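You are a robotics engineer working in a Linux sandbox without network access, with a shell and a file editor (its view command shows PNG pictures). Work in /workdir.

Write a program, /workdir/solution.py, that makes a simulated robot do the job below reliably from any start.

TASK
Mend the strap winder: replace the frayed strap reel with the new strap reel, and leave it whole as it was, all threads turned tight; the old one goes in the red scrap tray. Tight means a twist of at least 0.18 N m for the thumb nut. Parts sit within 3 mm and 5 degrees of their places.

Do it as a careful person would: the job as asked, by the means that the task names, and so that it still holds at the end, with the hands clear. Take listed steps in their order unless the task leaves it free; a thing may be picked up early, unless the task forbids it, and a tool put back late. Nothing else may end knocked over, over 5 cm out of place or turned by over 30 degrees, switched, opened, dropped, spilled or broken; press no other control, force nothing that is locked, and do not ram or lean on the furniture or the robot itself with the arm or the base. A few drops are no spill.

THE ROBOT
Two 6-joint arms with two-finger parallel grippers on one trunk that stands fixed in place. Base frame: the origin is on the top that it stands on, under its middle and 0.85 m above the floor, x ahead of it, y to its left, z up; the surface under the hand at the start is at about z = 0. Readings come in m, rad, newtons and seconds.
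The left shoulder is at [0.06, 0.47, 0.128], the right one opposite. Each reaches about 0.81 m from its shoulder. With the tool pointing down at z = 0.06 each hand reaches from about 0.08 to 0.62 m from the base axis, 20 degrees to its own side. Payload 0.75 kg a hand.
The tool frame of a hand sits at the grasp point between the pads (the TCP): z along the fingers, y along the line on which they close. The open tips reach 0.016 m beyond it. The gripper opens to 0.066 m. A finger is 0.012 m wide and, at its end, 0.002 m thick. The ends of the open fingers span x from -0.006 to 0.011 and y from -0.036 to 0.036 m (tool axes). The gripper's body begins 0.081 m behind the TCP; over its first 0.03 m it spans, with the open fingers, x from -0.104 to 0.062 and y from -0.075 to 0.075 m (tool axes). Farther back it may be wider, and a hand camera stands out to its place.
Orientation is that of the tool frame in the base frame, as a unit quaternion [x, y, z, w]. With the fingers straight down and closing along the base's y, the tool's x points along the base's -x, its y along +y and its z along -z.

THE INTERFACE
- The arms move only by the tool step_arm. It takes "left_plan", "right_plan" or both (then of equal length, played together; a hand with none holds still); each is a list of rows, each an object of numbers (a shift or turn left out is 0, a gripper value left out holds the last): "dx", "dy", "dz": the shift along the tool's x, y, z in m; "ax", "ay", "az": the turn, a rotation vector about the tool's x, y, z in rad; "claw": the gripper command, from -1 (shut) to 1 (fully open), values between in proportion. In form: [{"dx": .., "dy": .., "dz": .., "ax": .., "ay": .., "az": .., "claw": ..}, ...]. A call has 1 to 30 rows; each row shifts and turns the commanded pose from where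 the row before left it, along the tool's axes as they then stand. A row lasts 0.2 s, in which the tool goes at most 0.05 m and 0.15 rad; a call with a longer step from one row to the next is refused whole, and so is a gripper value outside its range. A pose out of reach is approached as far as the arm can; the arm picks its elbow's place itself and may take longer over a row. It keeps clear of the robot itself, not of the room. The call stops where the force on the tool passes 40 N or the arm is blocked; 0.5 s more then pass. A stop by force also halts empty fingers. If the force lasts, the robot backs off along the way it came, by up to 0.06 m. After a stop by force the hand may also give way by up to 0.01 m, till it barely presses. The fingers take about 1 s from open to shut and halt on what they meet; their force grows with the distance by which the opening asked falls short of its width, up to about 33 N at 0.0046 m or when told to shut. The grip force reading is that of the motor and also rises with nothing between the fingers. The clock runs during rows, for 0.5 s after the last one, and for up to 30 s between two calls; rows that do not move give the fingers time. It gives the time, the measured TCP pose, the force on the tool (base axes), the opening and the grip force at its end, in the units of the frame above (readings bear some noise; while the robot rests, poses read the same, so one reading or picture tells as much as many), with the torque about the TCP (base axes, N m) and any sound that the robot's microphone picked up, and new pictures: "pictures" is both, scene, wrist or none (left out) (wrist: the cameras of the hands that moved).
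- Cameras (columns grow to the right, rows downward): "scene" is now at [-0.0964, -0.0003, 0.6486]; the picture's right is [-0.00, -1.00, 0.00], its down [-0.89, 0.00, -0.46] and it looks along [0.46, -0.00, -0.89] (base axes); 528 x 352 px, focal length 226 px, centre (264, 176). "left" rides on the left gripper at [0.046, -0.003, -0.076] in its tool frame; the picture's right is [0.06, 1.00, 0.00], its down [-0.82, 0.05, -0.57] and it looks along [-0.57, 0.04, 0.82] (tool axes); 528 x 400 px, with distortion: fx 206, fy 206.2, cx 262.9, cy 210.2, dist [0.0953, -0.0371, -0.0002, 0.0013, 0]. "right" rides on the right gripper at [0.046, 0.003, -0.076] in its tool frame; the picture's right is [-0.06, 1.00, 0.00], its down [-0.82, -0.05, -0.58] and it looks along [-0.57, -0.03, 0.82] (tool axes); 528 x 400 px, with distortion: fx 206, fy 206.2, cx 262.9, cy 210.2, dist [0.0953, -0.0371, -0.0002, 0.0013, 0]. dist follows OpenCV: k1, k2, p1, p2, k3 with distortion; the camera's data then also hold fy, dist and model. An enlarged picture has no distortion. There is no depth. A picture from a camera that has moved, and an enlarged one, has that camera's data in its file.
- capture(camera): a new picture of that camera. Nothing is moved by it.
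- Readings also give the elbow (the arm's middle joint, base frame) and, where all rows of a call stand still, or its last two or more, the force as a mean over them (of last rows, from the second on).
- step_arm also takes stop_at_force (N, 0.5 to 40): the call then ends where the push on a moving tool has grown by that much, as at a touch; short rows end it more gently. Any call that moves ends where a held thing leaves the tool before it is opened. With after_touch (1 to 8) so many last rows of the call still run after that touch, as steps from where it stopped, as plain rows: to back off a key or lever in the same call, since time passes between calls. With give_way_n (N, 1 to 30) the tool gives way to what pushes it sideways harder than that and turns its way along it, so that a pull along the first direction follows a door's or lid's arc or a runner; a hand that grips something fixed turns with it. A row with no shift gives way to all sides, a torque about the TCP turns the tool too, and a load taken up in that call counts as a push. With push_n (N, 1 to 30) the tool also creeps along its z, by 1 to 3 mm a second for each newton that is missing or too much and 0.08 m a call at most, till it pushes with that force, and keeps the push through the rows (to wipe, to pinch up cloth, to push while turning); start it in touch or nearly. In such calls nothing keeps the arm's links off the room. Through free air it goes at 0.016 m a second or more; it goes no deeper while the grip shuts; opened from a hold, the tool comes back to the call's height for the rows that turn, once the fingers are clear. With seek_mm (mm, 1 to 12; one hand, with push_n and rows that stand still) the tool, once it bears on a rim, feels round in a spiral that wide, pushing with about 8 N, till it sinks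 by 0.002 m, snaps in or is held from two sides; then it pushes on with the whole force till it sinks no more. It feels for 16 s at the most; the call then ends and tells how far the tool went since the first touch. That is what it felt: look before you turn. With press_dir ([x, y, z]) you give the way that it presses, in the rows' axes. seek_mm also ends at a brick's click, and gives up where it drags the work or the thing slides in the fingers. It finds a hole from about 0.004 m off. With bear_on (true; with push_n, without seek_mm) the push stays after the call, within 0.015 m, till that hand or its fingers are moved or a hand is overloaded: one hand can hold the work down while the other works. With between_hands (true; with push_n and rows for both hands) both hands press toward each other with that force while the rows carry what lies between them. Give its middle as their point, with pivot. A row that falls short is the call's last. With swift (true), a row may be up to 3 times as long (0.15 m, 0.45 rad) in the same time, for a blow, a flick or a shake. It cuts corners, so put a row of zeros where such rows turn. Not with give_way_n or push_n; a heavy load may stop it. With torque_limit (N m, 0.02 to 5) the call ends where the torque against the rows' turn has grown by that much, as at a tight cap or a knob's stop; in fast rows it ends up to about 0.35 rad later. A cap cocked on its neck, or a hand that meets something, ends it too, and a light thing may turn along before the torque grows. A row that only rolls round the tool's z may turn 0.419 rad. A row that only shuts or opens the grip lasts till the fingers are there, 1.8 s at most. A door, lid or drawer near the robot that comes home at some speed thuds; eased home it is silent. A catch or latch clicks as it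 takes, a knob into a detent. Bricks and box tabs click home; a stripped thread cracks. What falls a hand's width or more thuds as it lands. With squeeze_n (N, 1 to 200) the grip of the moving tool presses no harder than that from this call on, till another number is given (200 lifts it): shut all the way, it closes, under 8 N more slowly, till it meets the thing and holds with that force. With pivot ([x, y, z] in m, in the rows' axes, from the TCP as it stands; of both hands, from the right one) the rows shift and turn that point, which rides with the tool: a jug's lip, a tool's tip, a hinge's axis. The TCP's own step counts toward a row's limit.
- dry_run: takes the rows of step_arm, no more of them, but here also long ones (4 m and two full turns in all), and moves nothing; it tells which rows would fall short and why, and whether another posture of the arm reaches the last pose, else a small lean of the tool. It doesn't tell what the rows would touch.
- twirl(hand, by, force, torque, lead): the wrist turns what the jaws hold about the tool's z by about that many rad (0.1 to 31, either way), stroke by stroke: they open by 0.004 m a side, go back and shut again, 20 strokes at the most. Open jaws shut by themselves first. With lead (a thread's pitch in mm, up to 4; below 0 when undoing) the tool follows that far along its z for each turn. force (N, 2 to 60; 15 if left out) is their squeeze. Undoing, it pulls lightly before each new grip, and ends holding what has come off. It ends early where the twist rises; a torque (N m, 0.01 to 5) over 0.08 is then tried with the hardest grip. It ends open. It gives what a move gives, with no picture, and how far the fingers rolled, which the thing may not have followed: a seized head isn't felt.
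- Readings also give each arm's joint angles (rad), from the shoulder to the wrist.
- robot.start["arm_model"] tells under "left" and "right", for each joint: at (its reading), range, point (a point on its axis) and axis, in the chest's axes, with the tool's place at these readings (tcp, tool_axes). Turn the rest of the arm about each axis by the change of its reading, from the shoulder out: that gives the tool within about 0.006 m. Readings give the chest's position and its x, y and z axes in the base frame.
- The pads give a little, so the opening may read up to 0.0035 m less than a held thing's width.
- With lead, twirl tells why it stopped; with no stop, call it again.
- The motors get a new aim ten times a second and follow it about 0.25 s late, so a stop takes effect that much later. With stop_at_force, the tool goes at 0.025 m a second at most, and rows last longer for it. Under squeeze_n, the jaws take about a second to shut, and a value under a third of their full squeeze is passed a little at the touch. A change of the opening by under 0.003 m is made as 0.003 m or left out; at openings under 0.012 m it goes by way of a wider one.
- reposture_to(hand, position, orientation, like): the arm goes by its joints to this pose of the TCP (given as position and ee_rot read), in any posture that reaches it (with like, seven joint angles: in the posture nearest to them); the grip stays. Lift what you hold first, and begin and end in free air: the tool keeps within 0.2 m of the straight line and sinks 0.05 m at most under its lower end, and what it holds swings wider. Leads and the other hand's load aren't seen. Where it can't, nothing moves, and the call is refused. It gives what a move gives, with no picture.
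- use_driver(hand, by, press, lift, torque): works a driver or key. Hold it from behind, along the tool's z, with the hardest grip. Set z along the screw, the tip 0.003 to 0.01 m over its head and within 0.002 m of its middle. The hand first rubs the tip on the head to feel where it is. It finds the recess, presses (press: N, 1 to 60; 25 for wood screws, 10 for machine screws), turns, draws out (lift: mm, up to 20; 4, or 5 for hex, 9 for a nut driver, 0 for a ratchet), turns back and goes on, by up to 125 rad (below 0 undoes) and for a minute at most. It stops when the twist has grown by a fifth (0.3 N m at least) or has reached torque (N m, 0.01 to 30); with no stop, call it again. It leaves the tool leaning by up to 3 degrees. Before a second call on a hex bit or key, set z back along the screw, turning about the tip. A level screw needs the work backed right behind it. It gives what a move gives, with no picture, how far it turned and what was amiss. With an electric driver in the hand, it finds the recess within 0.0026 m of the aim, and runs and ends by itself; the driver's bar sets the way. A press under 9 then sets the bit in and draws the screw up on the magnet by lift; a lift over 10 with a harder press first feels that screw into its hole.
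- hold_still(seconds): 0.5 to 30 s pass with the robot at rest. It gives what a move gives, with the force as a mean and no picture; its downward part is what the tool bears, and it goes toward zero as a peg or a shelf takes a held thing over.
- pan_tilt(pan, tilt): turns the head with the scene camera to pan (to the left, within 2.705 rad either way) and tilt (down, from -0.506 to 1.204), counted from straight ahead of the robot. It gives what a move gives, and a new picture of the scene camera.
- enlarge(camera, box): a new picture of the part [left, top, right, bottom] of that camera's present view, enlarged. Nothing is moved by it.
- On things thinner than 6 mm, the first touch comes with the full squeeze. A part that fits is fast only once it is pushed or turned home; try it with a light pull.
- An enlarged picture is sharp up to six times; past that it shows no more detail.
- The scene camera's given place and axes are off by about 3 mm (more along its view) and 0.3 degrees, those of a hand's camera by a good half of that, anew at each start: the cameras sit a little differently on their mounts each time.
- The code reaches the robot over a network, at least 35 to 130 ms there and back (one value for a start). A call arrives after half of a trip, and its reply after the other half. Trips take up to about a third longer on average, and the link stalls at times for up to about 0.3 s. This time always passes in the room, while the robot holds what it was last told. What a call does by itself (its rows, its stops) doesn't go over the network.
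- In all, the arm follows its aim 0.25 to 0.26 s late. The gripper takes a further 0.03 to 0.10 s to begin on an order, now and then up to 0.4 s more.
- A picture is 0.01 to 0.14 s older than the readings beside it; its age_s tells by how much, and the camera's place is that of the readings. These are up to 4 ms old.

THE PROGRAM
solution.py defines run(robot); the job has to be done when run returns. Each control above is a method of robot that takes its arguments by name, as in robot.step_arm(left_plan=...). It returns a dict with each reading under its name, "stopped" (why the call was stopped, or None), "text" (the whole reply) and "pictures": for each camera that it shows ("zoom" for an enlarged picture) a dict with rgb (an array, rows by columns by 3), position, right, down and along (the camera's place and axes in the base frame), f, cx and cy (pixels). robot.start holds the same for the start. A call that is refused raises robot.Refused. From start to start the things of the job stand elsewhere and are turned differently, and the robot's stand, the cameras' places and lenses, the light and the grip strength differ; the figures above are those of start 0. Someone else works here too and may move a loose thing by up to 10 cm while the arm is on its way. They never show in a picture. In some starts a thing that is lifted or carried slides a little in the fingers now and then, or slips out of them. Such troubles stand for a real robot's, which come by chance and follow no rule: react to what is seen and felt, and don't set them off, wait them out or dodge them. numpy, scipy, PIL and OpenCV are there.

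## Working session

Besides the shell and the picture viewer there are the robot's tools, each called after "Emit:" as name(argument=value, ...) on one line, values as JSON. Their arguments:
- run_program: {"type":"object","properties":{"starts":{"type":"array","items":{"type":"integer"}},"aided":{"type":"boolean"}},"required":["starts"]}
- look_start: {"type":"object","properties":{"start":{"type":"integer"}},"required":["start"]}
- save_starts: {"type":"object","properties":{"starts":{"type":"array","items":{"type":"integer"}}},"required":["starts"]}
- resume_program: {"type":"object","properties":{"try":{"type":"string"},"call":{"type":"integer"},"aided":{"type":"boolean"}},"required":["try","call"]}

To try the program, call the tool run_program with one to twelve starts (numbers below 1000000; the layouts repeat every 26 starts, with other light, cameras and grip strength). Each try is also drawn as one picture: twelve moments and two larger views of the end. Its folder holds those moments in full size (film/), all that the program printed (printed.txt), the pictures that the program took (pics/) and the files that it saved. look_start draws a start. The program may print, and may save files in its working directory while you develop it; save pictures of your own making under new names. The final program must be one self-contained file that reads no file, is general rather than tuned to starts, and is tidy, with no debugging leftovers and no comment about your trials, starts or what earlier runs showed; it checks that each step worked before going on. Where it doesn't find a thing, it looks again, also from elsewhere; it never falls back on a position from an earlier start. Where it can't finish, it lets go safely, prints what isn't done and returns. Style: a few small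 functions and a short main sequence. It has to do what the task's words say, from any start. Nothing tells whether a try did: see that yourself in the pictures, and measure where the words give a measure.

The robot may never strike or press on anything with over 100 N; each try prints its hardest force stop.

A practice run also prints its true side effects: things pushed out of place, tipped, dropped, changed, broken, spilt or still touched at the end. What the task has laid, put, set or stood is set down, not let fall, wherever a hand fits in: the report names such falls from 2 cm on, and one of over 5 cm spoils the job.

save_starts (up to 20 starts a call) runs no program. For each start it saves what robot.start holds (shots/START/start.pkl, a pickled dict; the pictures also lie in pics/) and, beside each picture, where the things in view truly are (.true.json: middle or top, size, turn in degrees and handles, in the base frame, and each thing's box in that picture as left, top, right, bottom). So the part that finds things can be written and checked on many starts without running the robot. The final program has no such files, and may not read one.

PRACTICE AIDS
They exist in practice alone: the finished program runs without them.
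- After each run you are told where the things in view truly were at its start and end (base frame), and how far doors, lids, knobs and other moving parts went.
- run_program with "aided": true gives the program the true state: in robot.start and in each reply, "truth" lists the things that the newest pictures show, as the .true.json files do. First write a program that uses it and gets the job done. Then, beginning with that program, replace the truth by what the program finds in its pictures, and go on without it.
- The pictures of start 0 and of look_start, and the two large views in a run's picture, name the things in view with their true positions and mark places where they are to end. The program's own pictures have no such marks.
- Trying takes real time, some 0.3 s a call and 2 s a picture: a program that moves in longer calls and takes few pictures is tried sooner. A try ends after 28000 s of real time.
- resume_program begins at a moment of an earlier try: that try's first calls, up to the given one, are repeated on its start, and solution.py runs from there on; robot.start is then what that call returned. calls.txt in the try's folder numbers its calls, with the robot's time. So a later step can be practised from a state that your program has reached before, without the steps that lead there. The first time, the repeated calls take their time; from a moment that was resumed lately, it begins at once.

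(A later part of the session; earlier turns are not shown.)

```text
truly, at the end (base frame, m): new strap reel middle [0.362, -0.01, 0.031], turned -37.0 degrees; winder cover middle [0.362, -0.029, 0.056], turned -90.0 degrees; thumb nut middle [0.362, -0.01, 0.076], turned 38.0 degrees; frayed strap reel middle [0.398, 0.165, 0.031], turned -89.0 degrees; red scrap tray top [0.395, 0.17, 0.013], turned -90.0 degrees; soap flaker crank middle [0.293, -0.43, 0.098], turned to 0.0 degrees (shut 0.0, open 360.0); grater drum middle [0.38, -0.43, 0.135], turned to 0.0 degrees (shut 0.0, open 360.0); flake drawer middle [0.371, -0.43, 0.027], slid to 0.0 (shut 0.0, open 0.08); scrubbing brush middle [0.27, 0.57, 0.019], turned -70.0 degrees; strap winder leaflet middle [0.474, 0.478, 0.133], turned -90.0 degrees; scrap tray middle [0.395, 0.17, 0.02], turned -90.0 degrees; stain spray trigger middle [0.503, 0.153, 0.183], turned to -0.0 degrees (shut 0.0, open 18.0); rechargeable battery middle [0.498, -0.22, 0.025], turned -90.0 degrees; rechargeable battery middle [0.51, -0.19, 0.025], turned -90.0 degrees; rechargeable battery middle [0.498, -0.16, 0.025], turned -90.0 degrees; winder case middle [0.362, -0.029, 0.045], turned -90.0 degrees
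truly, parts that move: stain spray trigger turns from 0 (shut) to 18 (open) degrees: -0 at the start, -0 to -0 on the way, -0 at the end; soap flaker crank turns from 0 (shut) to 360 (open) degrees: 0 at the start, 0 to 0 on the way, 0 at the end; sprayer pump handle slides from 0 (shut) to 90 (open) mm: 0 at the start, 0 to 0 on the way, 0 at the end; sprayer trigger button slides from 0 (shut) to 4 (open) mm: -0 at the start, -0 to -0 on the way, -0 at the end; flake drawer slides from 0 (shut) to 80 (open) mm: 0 at the start, 0 to 0 on the way, 0 at the end; charger lid turns from 0 (shut) to 100 (open) degrees: -0 at the start, -0 to -0 on the way, -0 at the end; first charger contact slides from 0 (shut) to 4 (open) mm: -0 at the start, -0 to -0 on the way, -0 at the end; fourth charger contact slides from 0 (shut) to 4 (open) mm: -0 at the start, -0 to -0 on the way, -0 at the end
The thumb nut took a twist of 0.30 N m.
The winder is mended.

start 121: the program ran to its end; ended at 448 s after 273 calls; force stops 0; side effects: none; picture: runs/045_start121/film.png
truly, at the start (base frame, m): new strap reel middle [0.286, -0.232, 0.027], turned -169.0 degrees; winder cover middle [0.313, -0.08, 0.056], turned -90.0 degrees; thumb nut middle [0.313, -0.061, 0.076], turned -90.0 degrees; red scrap tray top [0.345, 0.12, 0.013], turned -90.0 degrees; stain spray trigger middle [0.453, 0.103, 0.183], turned to -0.0 degrees (shut 0.0, open 18.0); stain spray middle [0.485, 0.108, 0.118], turned -170.0 degrees; scrap tray middle [0.345, 0.12, 0.02], turned -90.0 degrees; rechargeable battery middle [0.448, -0.21, 0.025], turned -90.0 degrees; rechargeable battery middle [0.46, -0.24, 0.025], turned -90.0 degrees; rechargeable battery middle [0.46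, -0.18, 0.025], turned -90.0 degrees; rechargeable battery middle [0.448, -0.27, 0.025], turned -90.0 degrees; winder case middle [0.313, -0.08, 0.045], turned -90.0 degrees; sprayer trigger button middle [0.58, -0.088, 0.21], slid to -0.0 (shut 0.0, open 0.004); sprayer pump handle middle [0.58, -0.03, 0.241], slid to 0.0 (shut 0.0, open 0.09); winder board middle [0.283, -0.08, 0.012], turned -90.0 degrees; charger lid middle [0.6, -0.22, 0.072], turned to -0.0 degrees (shut 0.0, open 100.0)
truly, at the end (base frame, m): new strap reel middle [0.312, -0.062, 0.031], turned -168.0 degrees; winder cover middle [0.312, -0.081, 0.056], turned -90.0 degrees; thumb nut middle [0.312, -0.062, 0.076], turned -11.0 degrees; frayed strap reel middle [0.346, 0.12, 0.031], turned -89.0 degrees; red scrap tray top [0.345, 0.12, 0.013], turned -90.0 degrees; soap flaker crank middle [0.243, -0.48, 0.098], turned to 0.0 degrees (shut 0.0, open 360.0); strap winder leaflet middle [0.424, 0.428, 0.133], turned -90.0 degrees; flake drawer middle [0.321, -0.48, 0.027], slid to 0.0 (shut 0.0, open 0.08); scrubbing brush middle [0.22, 0.52, 0.019], turned -70.0 degrees; rechargeable battery middle [0.448, -0.27, 0.025], turned -90.0 degrees; stain spray trigger middle [0.453, 0.103, 0.183], turned to -0.0 degrees (shut 0.0, open 18.0); scrap tray middle [0.345, 0.12, 0.02], turned -90.0 degrees; rechargeable battery middle [0.46, -0.24, 0.025], turned -90.0 degrees; rechargeable battery middle [0.448, -0.21, 0.025], turned -90.0 degrees; winder case middle [0.312, -0.081, 0.045], turned -90.0 degrees; winder board middle [0.283, -0.08, 0.012], turned -90.0 degrees
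truly, parts that move: stain spray trigger turns from 0 (shut) to 18 (open) degrees: -0 at the start, -0 to -0 on the way, -0 at the end; sprayer trigger button slides from 0 (shut) to 4 (open) mm: -0 at the start, -0 to -0 on the way, -0 at the end; sprayer pump handle slides from 0 (shut) to 90 (open) mm: 0 at the start, 0 to 0 on the way, 0 at the end; charger lid turns from 0 (shut) to 100 (open) degrees: -0 at the start, -0 to -0 on the way, -0 at the end; soap flaker crank turns from 0 (shut) to 360 (open) degrees: 0 at the start, 0 to 0 on the way, 0 at the end; flake drawer slides from 0 (shut) to 80 (open) mm: 0 at the start, 0 to 0 on the way, 0 at the end; fourth charger contact slides from 0 (shut) to 4 (open) mm: -0 at the start, -0 to -0 on the way, -0 at the end; first charger contact slides from 0 (shut) to 4 (open) mm: -0 at the start, -0 to -0 on the way, -0 at the end
The thumb nut took a twist of 0.31 N m.
The winder is mended.

start 122: the program ran to its end; ended at 536 s after 298 calls; force stops 0; side effects: none; picture: runs/045_start122/film.png
truly, at the start (base frame, m): new strap reel middle [0.386, -0.281, 0.027], turned 113.0 degrees; winder cover middle [0.363, -0.03, 0.056], turned -90.0 degrees; thumb nut middle [0.363, -0.011, 0.076], turned -90.0 degrees; red scrap tray top [0.395, 0.17, 0.013], turned -90.0 degrees; stain spray trigger middle [0.503, 0.153, 0.183], turned to -0.0 degrees (shut 0.0, open 18.0); scrap tray middle [0.395, 0.17, 0.02], turned -90.0 degrees; stain spray middle [0.535, 0.158, 0.118], turned -170.0 degrees; winder case middle [0.363, -0.03, 0.045], turned -90.0 degrees; winder board middle [0.333, -0.03, 0.012], turned -90.0 degrees; rechargeable battery middle [0.498, -0.16, 0.025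], turned -90.0 degrees; rechargeable battery middle [0.51, -0.13, 0.025], turned -90.0 degrees; rechargeable battery middle [0.498, -0.22, 0.025], turned -90.0 degrees; rechargeable battery middle [0.51, -0.19, 0.025], turned -90.0 degrees; sprayer pump handle middle [0.63, 0.02, 0.241], slid to 0.0 (shut 0.0, open 0.09); sprayer trigger button middle [0.63, -0.038, 0.21], slid to -0.0 (shut 0.0, open 0.004); soap flaker crank middle [0.293, -0.43, 0.098], turned to 0.0 degrees (shut 0.0, open 360.0)
truly, at the end (base frame, m): new strap reel middle [0.362, -0.012, 0.031], turned 23.0 degrees; winder cover middle [0.362, -0.03, 0.056], turned -90.0 degrees; thumb nut middle [0.362, -0.011, 0.076], turned 33.0 degrees; frayed strap reel middle [0.397, 0.169, 0.031], turned -90.0 degrees; red scrap tray top [0.395, 0.17, 0.013], turned -90.0 degrees; soap flaker crank middle [0.293, -0.43, 0.098], turned to 0.0 degrees (shut 0.0, open 360.0); grater drum middle [0.38, -0.43, 0.135], turned to 0.0 degrees (shut 0.0, open 360.0); flake drawer middle [0.371, -0.43, 0.027], slid to 0.0 (shut 0.0, open 0.08); scrubbing brush middle [0.27, 0.57, 0.019], turned -70.0 degrees; strap winder leaflet middle [0.474, 0.478, 0.133], turned -90.0 degrees; scrap tray middle [0.395, 0.17, 0.02], turned -90.0 degrees; stain spray trigger middle [0.503, 0.153, 0.183], turned to -0.0 degrees (shut 0.0, open 18.0); rechargeable battery middle [0.498, -0.22, 0.025], turned -90.0 degrees; rechargeable battery middle [0.51, -0.19, 0.025], turned -90.0 degrees; stain spray middle [0.535, 0.158, 0.118], turned -170.0 degrees; rechargeable battery middle [0.498, -0.16, 0.025], turned -90.0 degrees
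truly, parts that move: stain spray trigger turns from 0 (shut) to 18 (open) degrees: -0 at the start, -0 to -0 on the way, -0 at the end; sprayer pump handle slides from 0 (shut) to 90 (open) mm: 0 at the start, 0 to 0 on the way, 0 at the end; sprayer trigger button slides from 0 (shut) to 4 (open) mm: -0 at the start, -0 to -0 on the way, -0 at the end; soap flaker crank turns from 0 (shut) to 360 (open) degrees: 0 at the start, 0 to 0 on the way, 0 at the end; flake drawer slides from 0 (shut) to 80 (open) mm: 0 at the start, 0 to 0 on the way, 0 at the end; first charger contact slides from 0 (shut) to 4 (open) mm: -0 at the start, -0 to -0 on the way, -0 at the end; charger lid turns from 0 (shut) to 100 (open) degrees: -0 at the start, -0 to -0 on the way, -0 at the end; grater drum turns from 0 (shut) to 360 (open) degrees: 0 at the start, 0 to 0 on the way, 0 at the end
Trouble: the frayed reel slipped out of the fingers.
Trouble: the frayed reel slipped out of the fingers.
The thumb nut took a twist of 0.32 N m.
The winder is mended.

start 123: the program ran to its end; ended at 488 s after 287 calls; force stops 0; side effects: none; picture: runs/045_start123/film.png
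truly, at the start (base frame, m): new strap reel middle [0.36, -0.244, 0.027], turned 89.0 degrees; winder cover middle [0.313, -0.03, 0.056], turned -90.0 degrees; thumb nut middle [0.313, -0.011, 0.076], turned -90.0 degrees; red scrap tray top [0.345, 0.17, 0.013], turned -90.0 degrees; stain spray trigger middle [0.453, 0.153, 0.183], turned to -0.0 degrees (shut 0.0, open 18.0); stain spray middle [0.485, 0.158, 0.118], turned -170.0 degrees; scrap tray middle [0.345, 0.17, 0.02], turned -90.0 degrees; winder case middle [0.313, -0.03, 0.045], turned -90.0 degrees; rechargeable battery middle [0.448, -0.16, 0.025], turned -90.0 degrees; rechargeable battery middle [0.46, -0.13, 0.025], turned -90.0 degrees; rechargeable battery middle [0.46, -0.19, 0.025], turned -90.0 degrees; rechargeable battery middle [0.448, -0.22, 0.025], turned -90.0 degrees; winder board middle [0.283, -0.03, 0.012], turned -90.0 degrees; sprayer pump handle middle [0.58, 0.02, 0.241], slid to 0.0 (shut 0.0, open 0.09); sprayer trigger button middle [0.58, -0.038, 0.21], slid to -0.0 (shut 0.0, open 0.004); pressure sprayer middle [0.58, 0.013, 0.105], turned 90.0 degrees
truly, at the end (base frame, m): new strap reel middle [0.313, -0.012, 0.031], turned 87.0 degrees; winder cover middle [0.312, -0.031, 0.056], turned -91.0 degrees; thumb nut middle [0.313, -0.012, 0.076], turned 43.0 degrees; frayed strap reel middle [0.346, 0.169, 0.031], turned -88.0 degrees; red scrap tray top [0.345, 0.17, 0.013], turned -90.0 degrees; soap flaker crank middle [0.243, -0.43, 0.098], turned to 0.0 degrees (shut 0.0, open 360.0); grater drum middle [0.33, -0.43, 0.135], turned to 0.0 degrees (shut 0.0, open 360.0); flake drawer middle [0.321, -0.43, 0.027], slid to 0.0 (shut 0.0, open 0.08); strap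 winder leaflet middle [0.424, 0.478, 0.133], turned -90.0 degrees; scrubbing brush middle [0.22, 0.57, 0.019], turned -70.0 degrees; stain spray trigger middle [0.453, 0.153, 0.183], turned to -0.0 degrees (shut 0.0, open 18.0); scrap tray middle [0.345, 0.17, 0.02], turned -90.0 degrees; rechargeable battery middle [0.448, -0.22, 0.025], turned -90.0 degrees; rechargeable battery middle [0.46, -0.19, 0.025], turned -90.0 degrees; stain spray middle [0.485, 0.158, 0.118], turned -170.0 degrees; rechargeable battery middle [0.448, -0.16, 0.025], turned -90.0 degrees
truly, parts that move: stain spray trigger turns from 0 (shut) to 18 (open) degrees: -0 at the start, -0 to -0 on the way, -0 at the end; sprayer pump handle slides from 0 (shut) to 90 (open) mm: 0 at the start, 0 to 0 on the way, 0 at the end; sprayer trigger button slides from 0 (shut) to 4 (open) mm: -0 at the start, -0 to -0 on the way, -0 at the end; grater drum turns from 0 (shut) to 360 (open) degrees: 0 at the start, 0 to 0 on the way, 0 at the end; charger lid turns from 0 (shut) to 100 (open) degrees: -0 at the start, -0 to -0 on the way, -0 at the end; soap flaker crank turns from 0 (shut) to 360 (open) degrees: 0 at the start, 0 to 0 on the way, 0 at the end; flake drawer slides from 0 (shut) to 80 (open) mm: 0 at the start, 0 to 0 on the way, 0 at the end; first charger contact slides from 0 (shut) to 4 (open) mm: -0 at the start, -0 to -0 on the way, -0 at the end
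The thumb nut took a twist of 0.30 N m.
The winder is mended.

start 124: the program ran to its end; ended at 502 s after 300 calls; force stops 0; side effects: none; picture: runs/045_start124/film.png
truly, at the start (base frame, m): new strap reel middle [0.316, -0.267, 0.027], turned -8.0 degrees; winder cover middle [0.363, -0.03, 0.056], turned -90.0 degrees; thumb nut middle [0.363, -0.011, 0.076], turned -90.0 degrees; red scrap tray top [0.395, 0.17, 0.013], turned -90.0 degrees; stain spray trigger middle [0.503, 0.153, 0.183], turned to -0.0 degrees (shut 0.0, open 18.0); winder case middle [0.363, -0.03, 0.045], turned -90.0 degrees; scrap tray middle [0.395, 0.17, 0.02], turned -90.0 degrees; winder board middle [0.333, -0.03, 0.012], turned -90.0 degrees; stain spray middle [0.535, 0.158, 0.118], turned -170.0 degrees; soap flaker crank middle [0.293, -0.43, 0.098], turned to 0.0 degrees (shut 0.0, open 360.0); sprayer pump handle middle [0.63, 0.02, 0.241], slid to 0.0 (shut 0.0, open 0.09); sprayer trigger button middle [0.63, -0.038, 0.21], slid to -0.0 (shut 0.0, open 0.004); rechargeable battery middle [0.498, -0.22, 0.025], turned -90.0 degrees; rechargeable battery middle [0.498, -0.16, 0.025], turned -90.0 degrees; rechargeable battery middle [0.51, -0.19, 0.025], turned -90.0 degrees; pressure sprayer middle [0.63, 0.013, 0.105], turned 90.0 degrees
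truly, at the end (base frame, m): new strap reel middle [0.362, -0.012, 0.031], turned -12.0 degrees; winder cover middle [0.362, -0.03, 0.056], turned -91.0 degrees; thumb nut middle [0.363, -0.012, 0.076], turned 11.0 degrees; frayed strap reel middle [0.396, 0.168, 0.031], turned -87.0 degrees; red scrap tray top [0.395, 0.17, 0.013], turned -90.0 degrees; soap flaker crank middle [0.293, -0.43, 0.098], turned to 0.0 degrees (shut 0.0, open 360.0); grater drum middle [0.38, -0.43, 0.135], turned to 0.0 degrees (shut 0.0, open 360.0); flake drawer middle [0.371, -0.43, 0.027], slid to 0.0 (shut 0.0, open 0.08); scrubbing brush middle [0.27, 0.57, 0.019], turned -70.0 degrees; strap winder leaflet middle [0.474, 0.478, 0.133], turned -90.0 degrees; scrap tray middle [0.395, 0.17, 0.02], turned -90.0 degrees; stain spray trigger middle [0.503, 0.153, 0.183], turned to -0.0 degrees (shut 0.0, open 18.0); rechargeable battery middle [0.498, -0.22, 0.025], turned -90.0 degrees; rechargeable battery middle [0.51, -0.19, 0.025], turned -90.0 degrees; rechargeable battery middle [0.498, -0.16, 0.025], turned -90.0 degrees; stain spray middle [0.535, 0.158, 0.118], turned -170.0 degrees
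truly, parts that move: stain spray trigger turns from 0 (shut) to 18 (open) degrees: -0 at the start, -0 to -0 on the way, -0 at the end; soap flaker crank turns from 0 (shut) to 360 (open) degrees: 0 at the start, 0 to 0 on the way, 0 at the end; sprayer pump handle slides from 0 (shut) to 90 (open) mm: 0 at the start, 0 to 0 on the way, 0 at the end; sprayer trigger button slides from 0 (shut) to 4 (open) mm: -0 at the start, -0 to -0 on the way, -0 at the end; flake drawer slides from 0 (shut) to 80 (open) mm: 0 at the start, 0 to 0 on the way, 0 at the end; charger lid turns from 0 (shut) to 100 (open) degrees: -0 at the start, -0 to -0 on the way, -0 at the end; first charger contact slides from 0 (shut) to 4 (open) mm: -0 at the start, -0 to -0 on the way, -0 at the end; fourth charger contact slides from 0 (shut) to 4 (open) mm: -0 at the start, -0 to -0 on the way, -0 at the end
Trouble: the new reel slipped out of the fingers.
The thumb nut took a twist of 0.32 N m.
The winder is mended.

start 125: the program ran to its end; ended at 461 s after 267 calls; force stops 0; side effects: none; picture: runs/045_start125/film.png
truly, at the start (base frame, m): new strap reel middle [0.422, -0.182, 0.027], turned 85.0 degrees; winder cover middle [0.363, -0.03, 0.056], turned -90.0 degrees; thumb nut middle [0.363, -0.011, 0.076], turned -90.0 degrees; red scrap tray top [0.395, 0.17, 0.013], turned -90.0 degrees; stain spray trigger middle [0.503, 0.153, 0.183], turned to -0.0 degrees (shut 0.0, open 18.0); scrap tray middle [0.395, 0.17, 0.02], turned -90.0 degrees; winder case middle [0.363, -0.03, 0.045], turned -90.0 degrees; winder board middle [0.333, -0.03, 0.012], turned -90.0 degrees; stain spray middle [0.535, 0.158, 0.118], turned -170.0 degrees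; rechargeable battery middle [0.498, -0.16, 0.025], turned -90.0 degrees; rechargeable battery middle [0.51, -0.13, 0.025], turned -90.0 degrees; rechargeable battery middle [0.498, -0.22, 0.025], turned -90.0 degrees; rechargeable battery middle [0.51, -0.19, 0.025], turned -90.0 degrees; sprayer pump handle middle [0.63, 0.02, 0.241], slid to 0.0 (shut 0.0, open 0.09); soap flaker crank middle [0.293, -0.43, 0.098], turned to 0.0 degrees (shut 0.0, open 360.0); sprayer trigger button middle [0.63, -0.038, 0.21], slid to -0.0 (shut 0.0, open 0.004)
truly, at the end (base frame, m): new strap reel middle [0.362, -0.011, 0.031], turned 84.0 degrees; winder cover middle [0.362, -0.03, 0.056], turned -90.0 degrees; thumb nut middle [0.363, -0.011, 0.076], turned -20.0 degrees; frayed strap reel middle [0.398, 0.164, 0.031], turned -87.0 degrees; red scrap tray top [0.395, 0.17, 0.013], turned -90.0 degrees; soap flaker crank middle [0.293, -0.43, 0.098], turned to 0.0 degrees (shut 0.0, open 360.0); grater drum middle [0.38, -0.43, 0.135], turned to 0.0 degrees (shut 0.0, open 360.0); flake drawer middle [0.371, -0.43, 0.027], slid to 0.0 (shut 0.0, open 0.08); scrubbing brush middle [0.27, 0.57, 0.019], turned -70.0 degrees; strap winder leaflet middle [0.474, 0.478, 0.133], turned -90.0 degrees; scrap tray middle [0.395, 0.17, 0.02], turned -90.0 degrees; stain spray trigger middle [0.503, 0.153, 0.183], turned to -0.0 degrees (shut 0.0, open 18.0); rechargeable battery middle [0.498, -0.22, 0.025], turned -90.0 degrees; rechargeable battery middle [0.51, -0.19, 0.025], turned -90.0 degrees; rechargeable battery middle [0.498, -0.16, 0.025], turned -90.0 degrees; winder case middle [0.363, -0.03, 0.045], turned -91.0 degrees
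truly, parts that move: stain spray trigger turns from 0 (shut) to 18 (open) degrees: -0 at the start, -0 to -0 on the way, -0 at the end; sprayer pump handle slides from 0 (shut) to 90 (open) mm: 0 at the start, 0 to 0 on the way, 0 at the end; soap flaker crank turns from 0 (shut) to 360 (open) degrees: 0 at the start, 0 to 0 on the way, 0 at the end; sprayer trigger button slides from 0 (shut) to 4 (open) mm: -0 at the start, -0 to -0 on the way, -0 at the end; flake drawer slides from 0 (shut) to 80 (open) mm: 0 at the start, 0 to 0 on the way, 0 at the end; grater drum turns from 0 (shut) to 360 (open) degrees: 0 at the start, 0 to 0 on the way, 0 at the end; charger lid turns from 0 (shut) to 100 (open) degrees: -0 at the start, -0 to -0 on the way, -0 at the end; first charger contact slides from 0 (shut) to 4 (open) mm: -0 at the start, -0 to -0 on the way, -0 at the end
The thumb nut took a twist of 0.31 N m.
The winder is mended.
```

```bash
cd /workdir && cmp final.py solution.py && echo same && wc -l solution.py && python -m py_compile solution.py && echo compiles; grep -n -i -E "truth|open\(|pickle|imwrite|devlog|\.save\(" solution.py; ls -d runs/045_*; ls runs/045_start117; for d in runs/045_start*; do echo "== $d"; cat $d/printed.txt; done
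```

```text
same
1316 solution.py
compiles
598:    def open(self, gap=WIDE_OPEN):
755:    hand.open()
875:    hand.open(part.width + 0.022)
881:        hand.open(part.width + 0.022)
931:    hand.open(part.width + 0.02)
1079:    hand.open(0.046 - 0.02 * axes[:, 2] @ face)
1116:            hand.open()
1144:        hand.open()
1160:    hand.open(nut.width + 0.018)
1177:            hand.open(nut.width + 0.018)
1183:    hand.open(nut.width + 0.018)
1208:    hand.open(bench.nut.width + 0.018)
1295:    hand.open(max(hand.gap, 0.05))
runs/045_start114
runs/045_start115
runs/045_start116
runs/045_start117
runs/045_start118
runs/045_start119
runs/045_start120
runs/045_start121
runs/045_start122
runs/045_start123
runs/045_start124
runs/045_start125
calls.txt
film
film.png
pics
printed.txt
solution.py
== runs/045_start114
The thumb nut took a twist of 0.31 N m.
The winder is mended.
== runs/045_start115
The thumb nut took a twist of 0.30 N m.
The winder is mended.
== runs/045_start116
Trouble: the frayed reel slipped out of the fingers.
The thumb nut took a twist of 0.34 N m.
The winder is mended.
== runs/045_start117
Trouble: the frayed reel slipped out of the fingers.
The thumb nut took a twist of 0.32 N m.
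The winder is mended.
== runs/045_start118
The thumb nut took a twist of 0.33 N m.
The winder is mended.
== runs/045_start119
The thumb nut took a twist of 0.32 N m.
The winder is mended.
== runs/045_start120
The thumb nut took a twist of 0.30 N m.
The winder is mended.
== runs/045_start121
The thumb nut took a twist of 0.31 N m.
The winder is mended.
== runs/045_start122
Trouble: the frayed reel slipped out of the fingers.
Trouble: the frayed reel slipped out of the fingers.
The thumb nut took a twist of 0.32 N m.
The winder is mended.
== runs/045_start123
The thumb nut took a twist of 0.30 N m.
The winder is mended.
== runs/045_start124
Trouble: the new reel slipped out of the fingers.
The thumb nut took a twist of 0.32 N m.
The winder is mended.
== runs/045_start125
The thumb nut took a twist of 0.31 N m.
The winder is mended.
```

View /workdir/runs/045_start117/film.png

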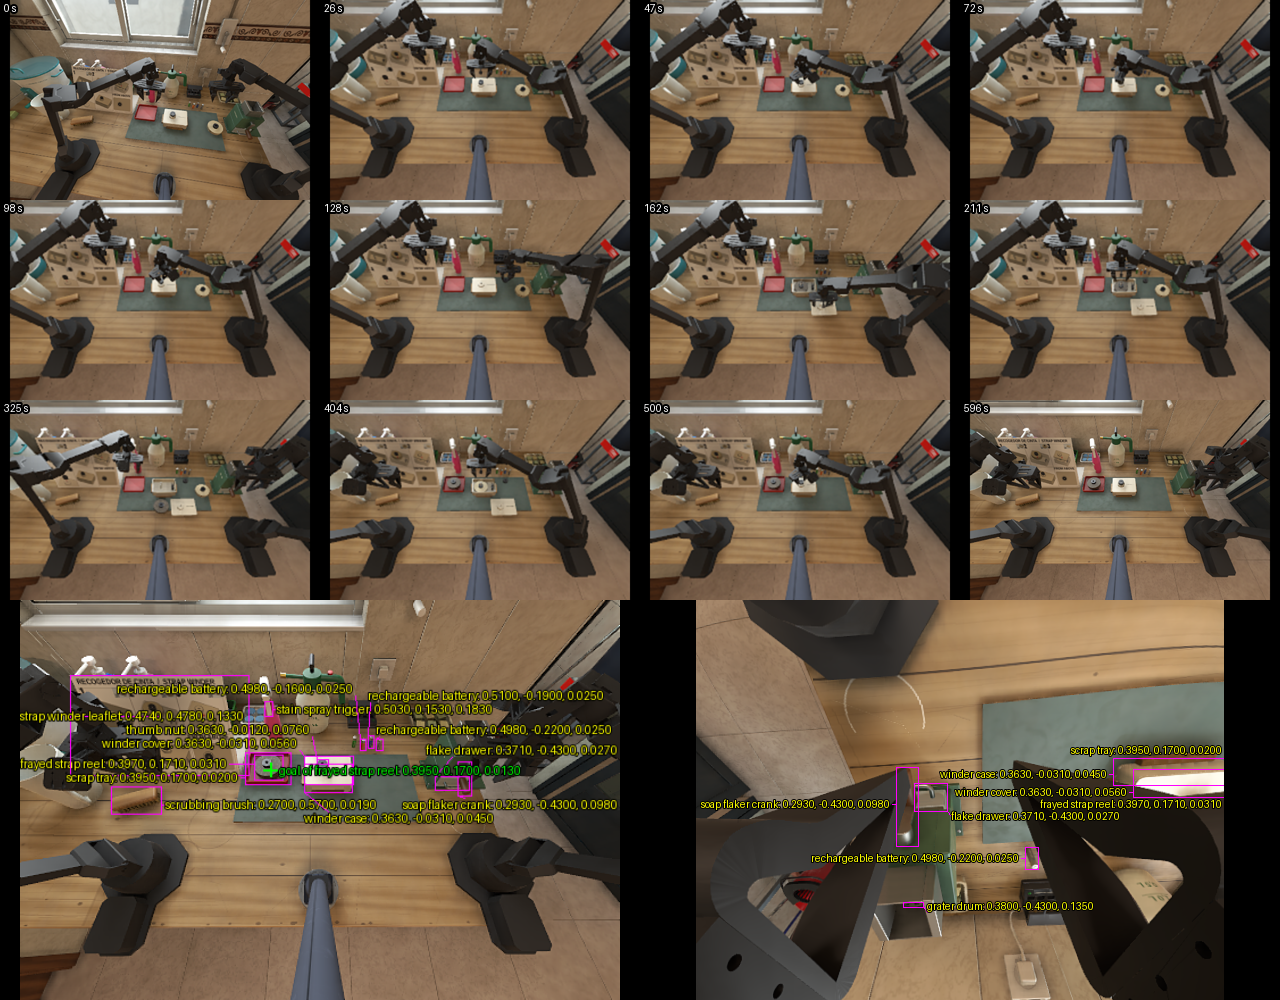

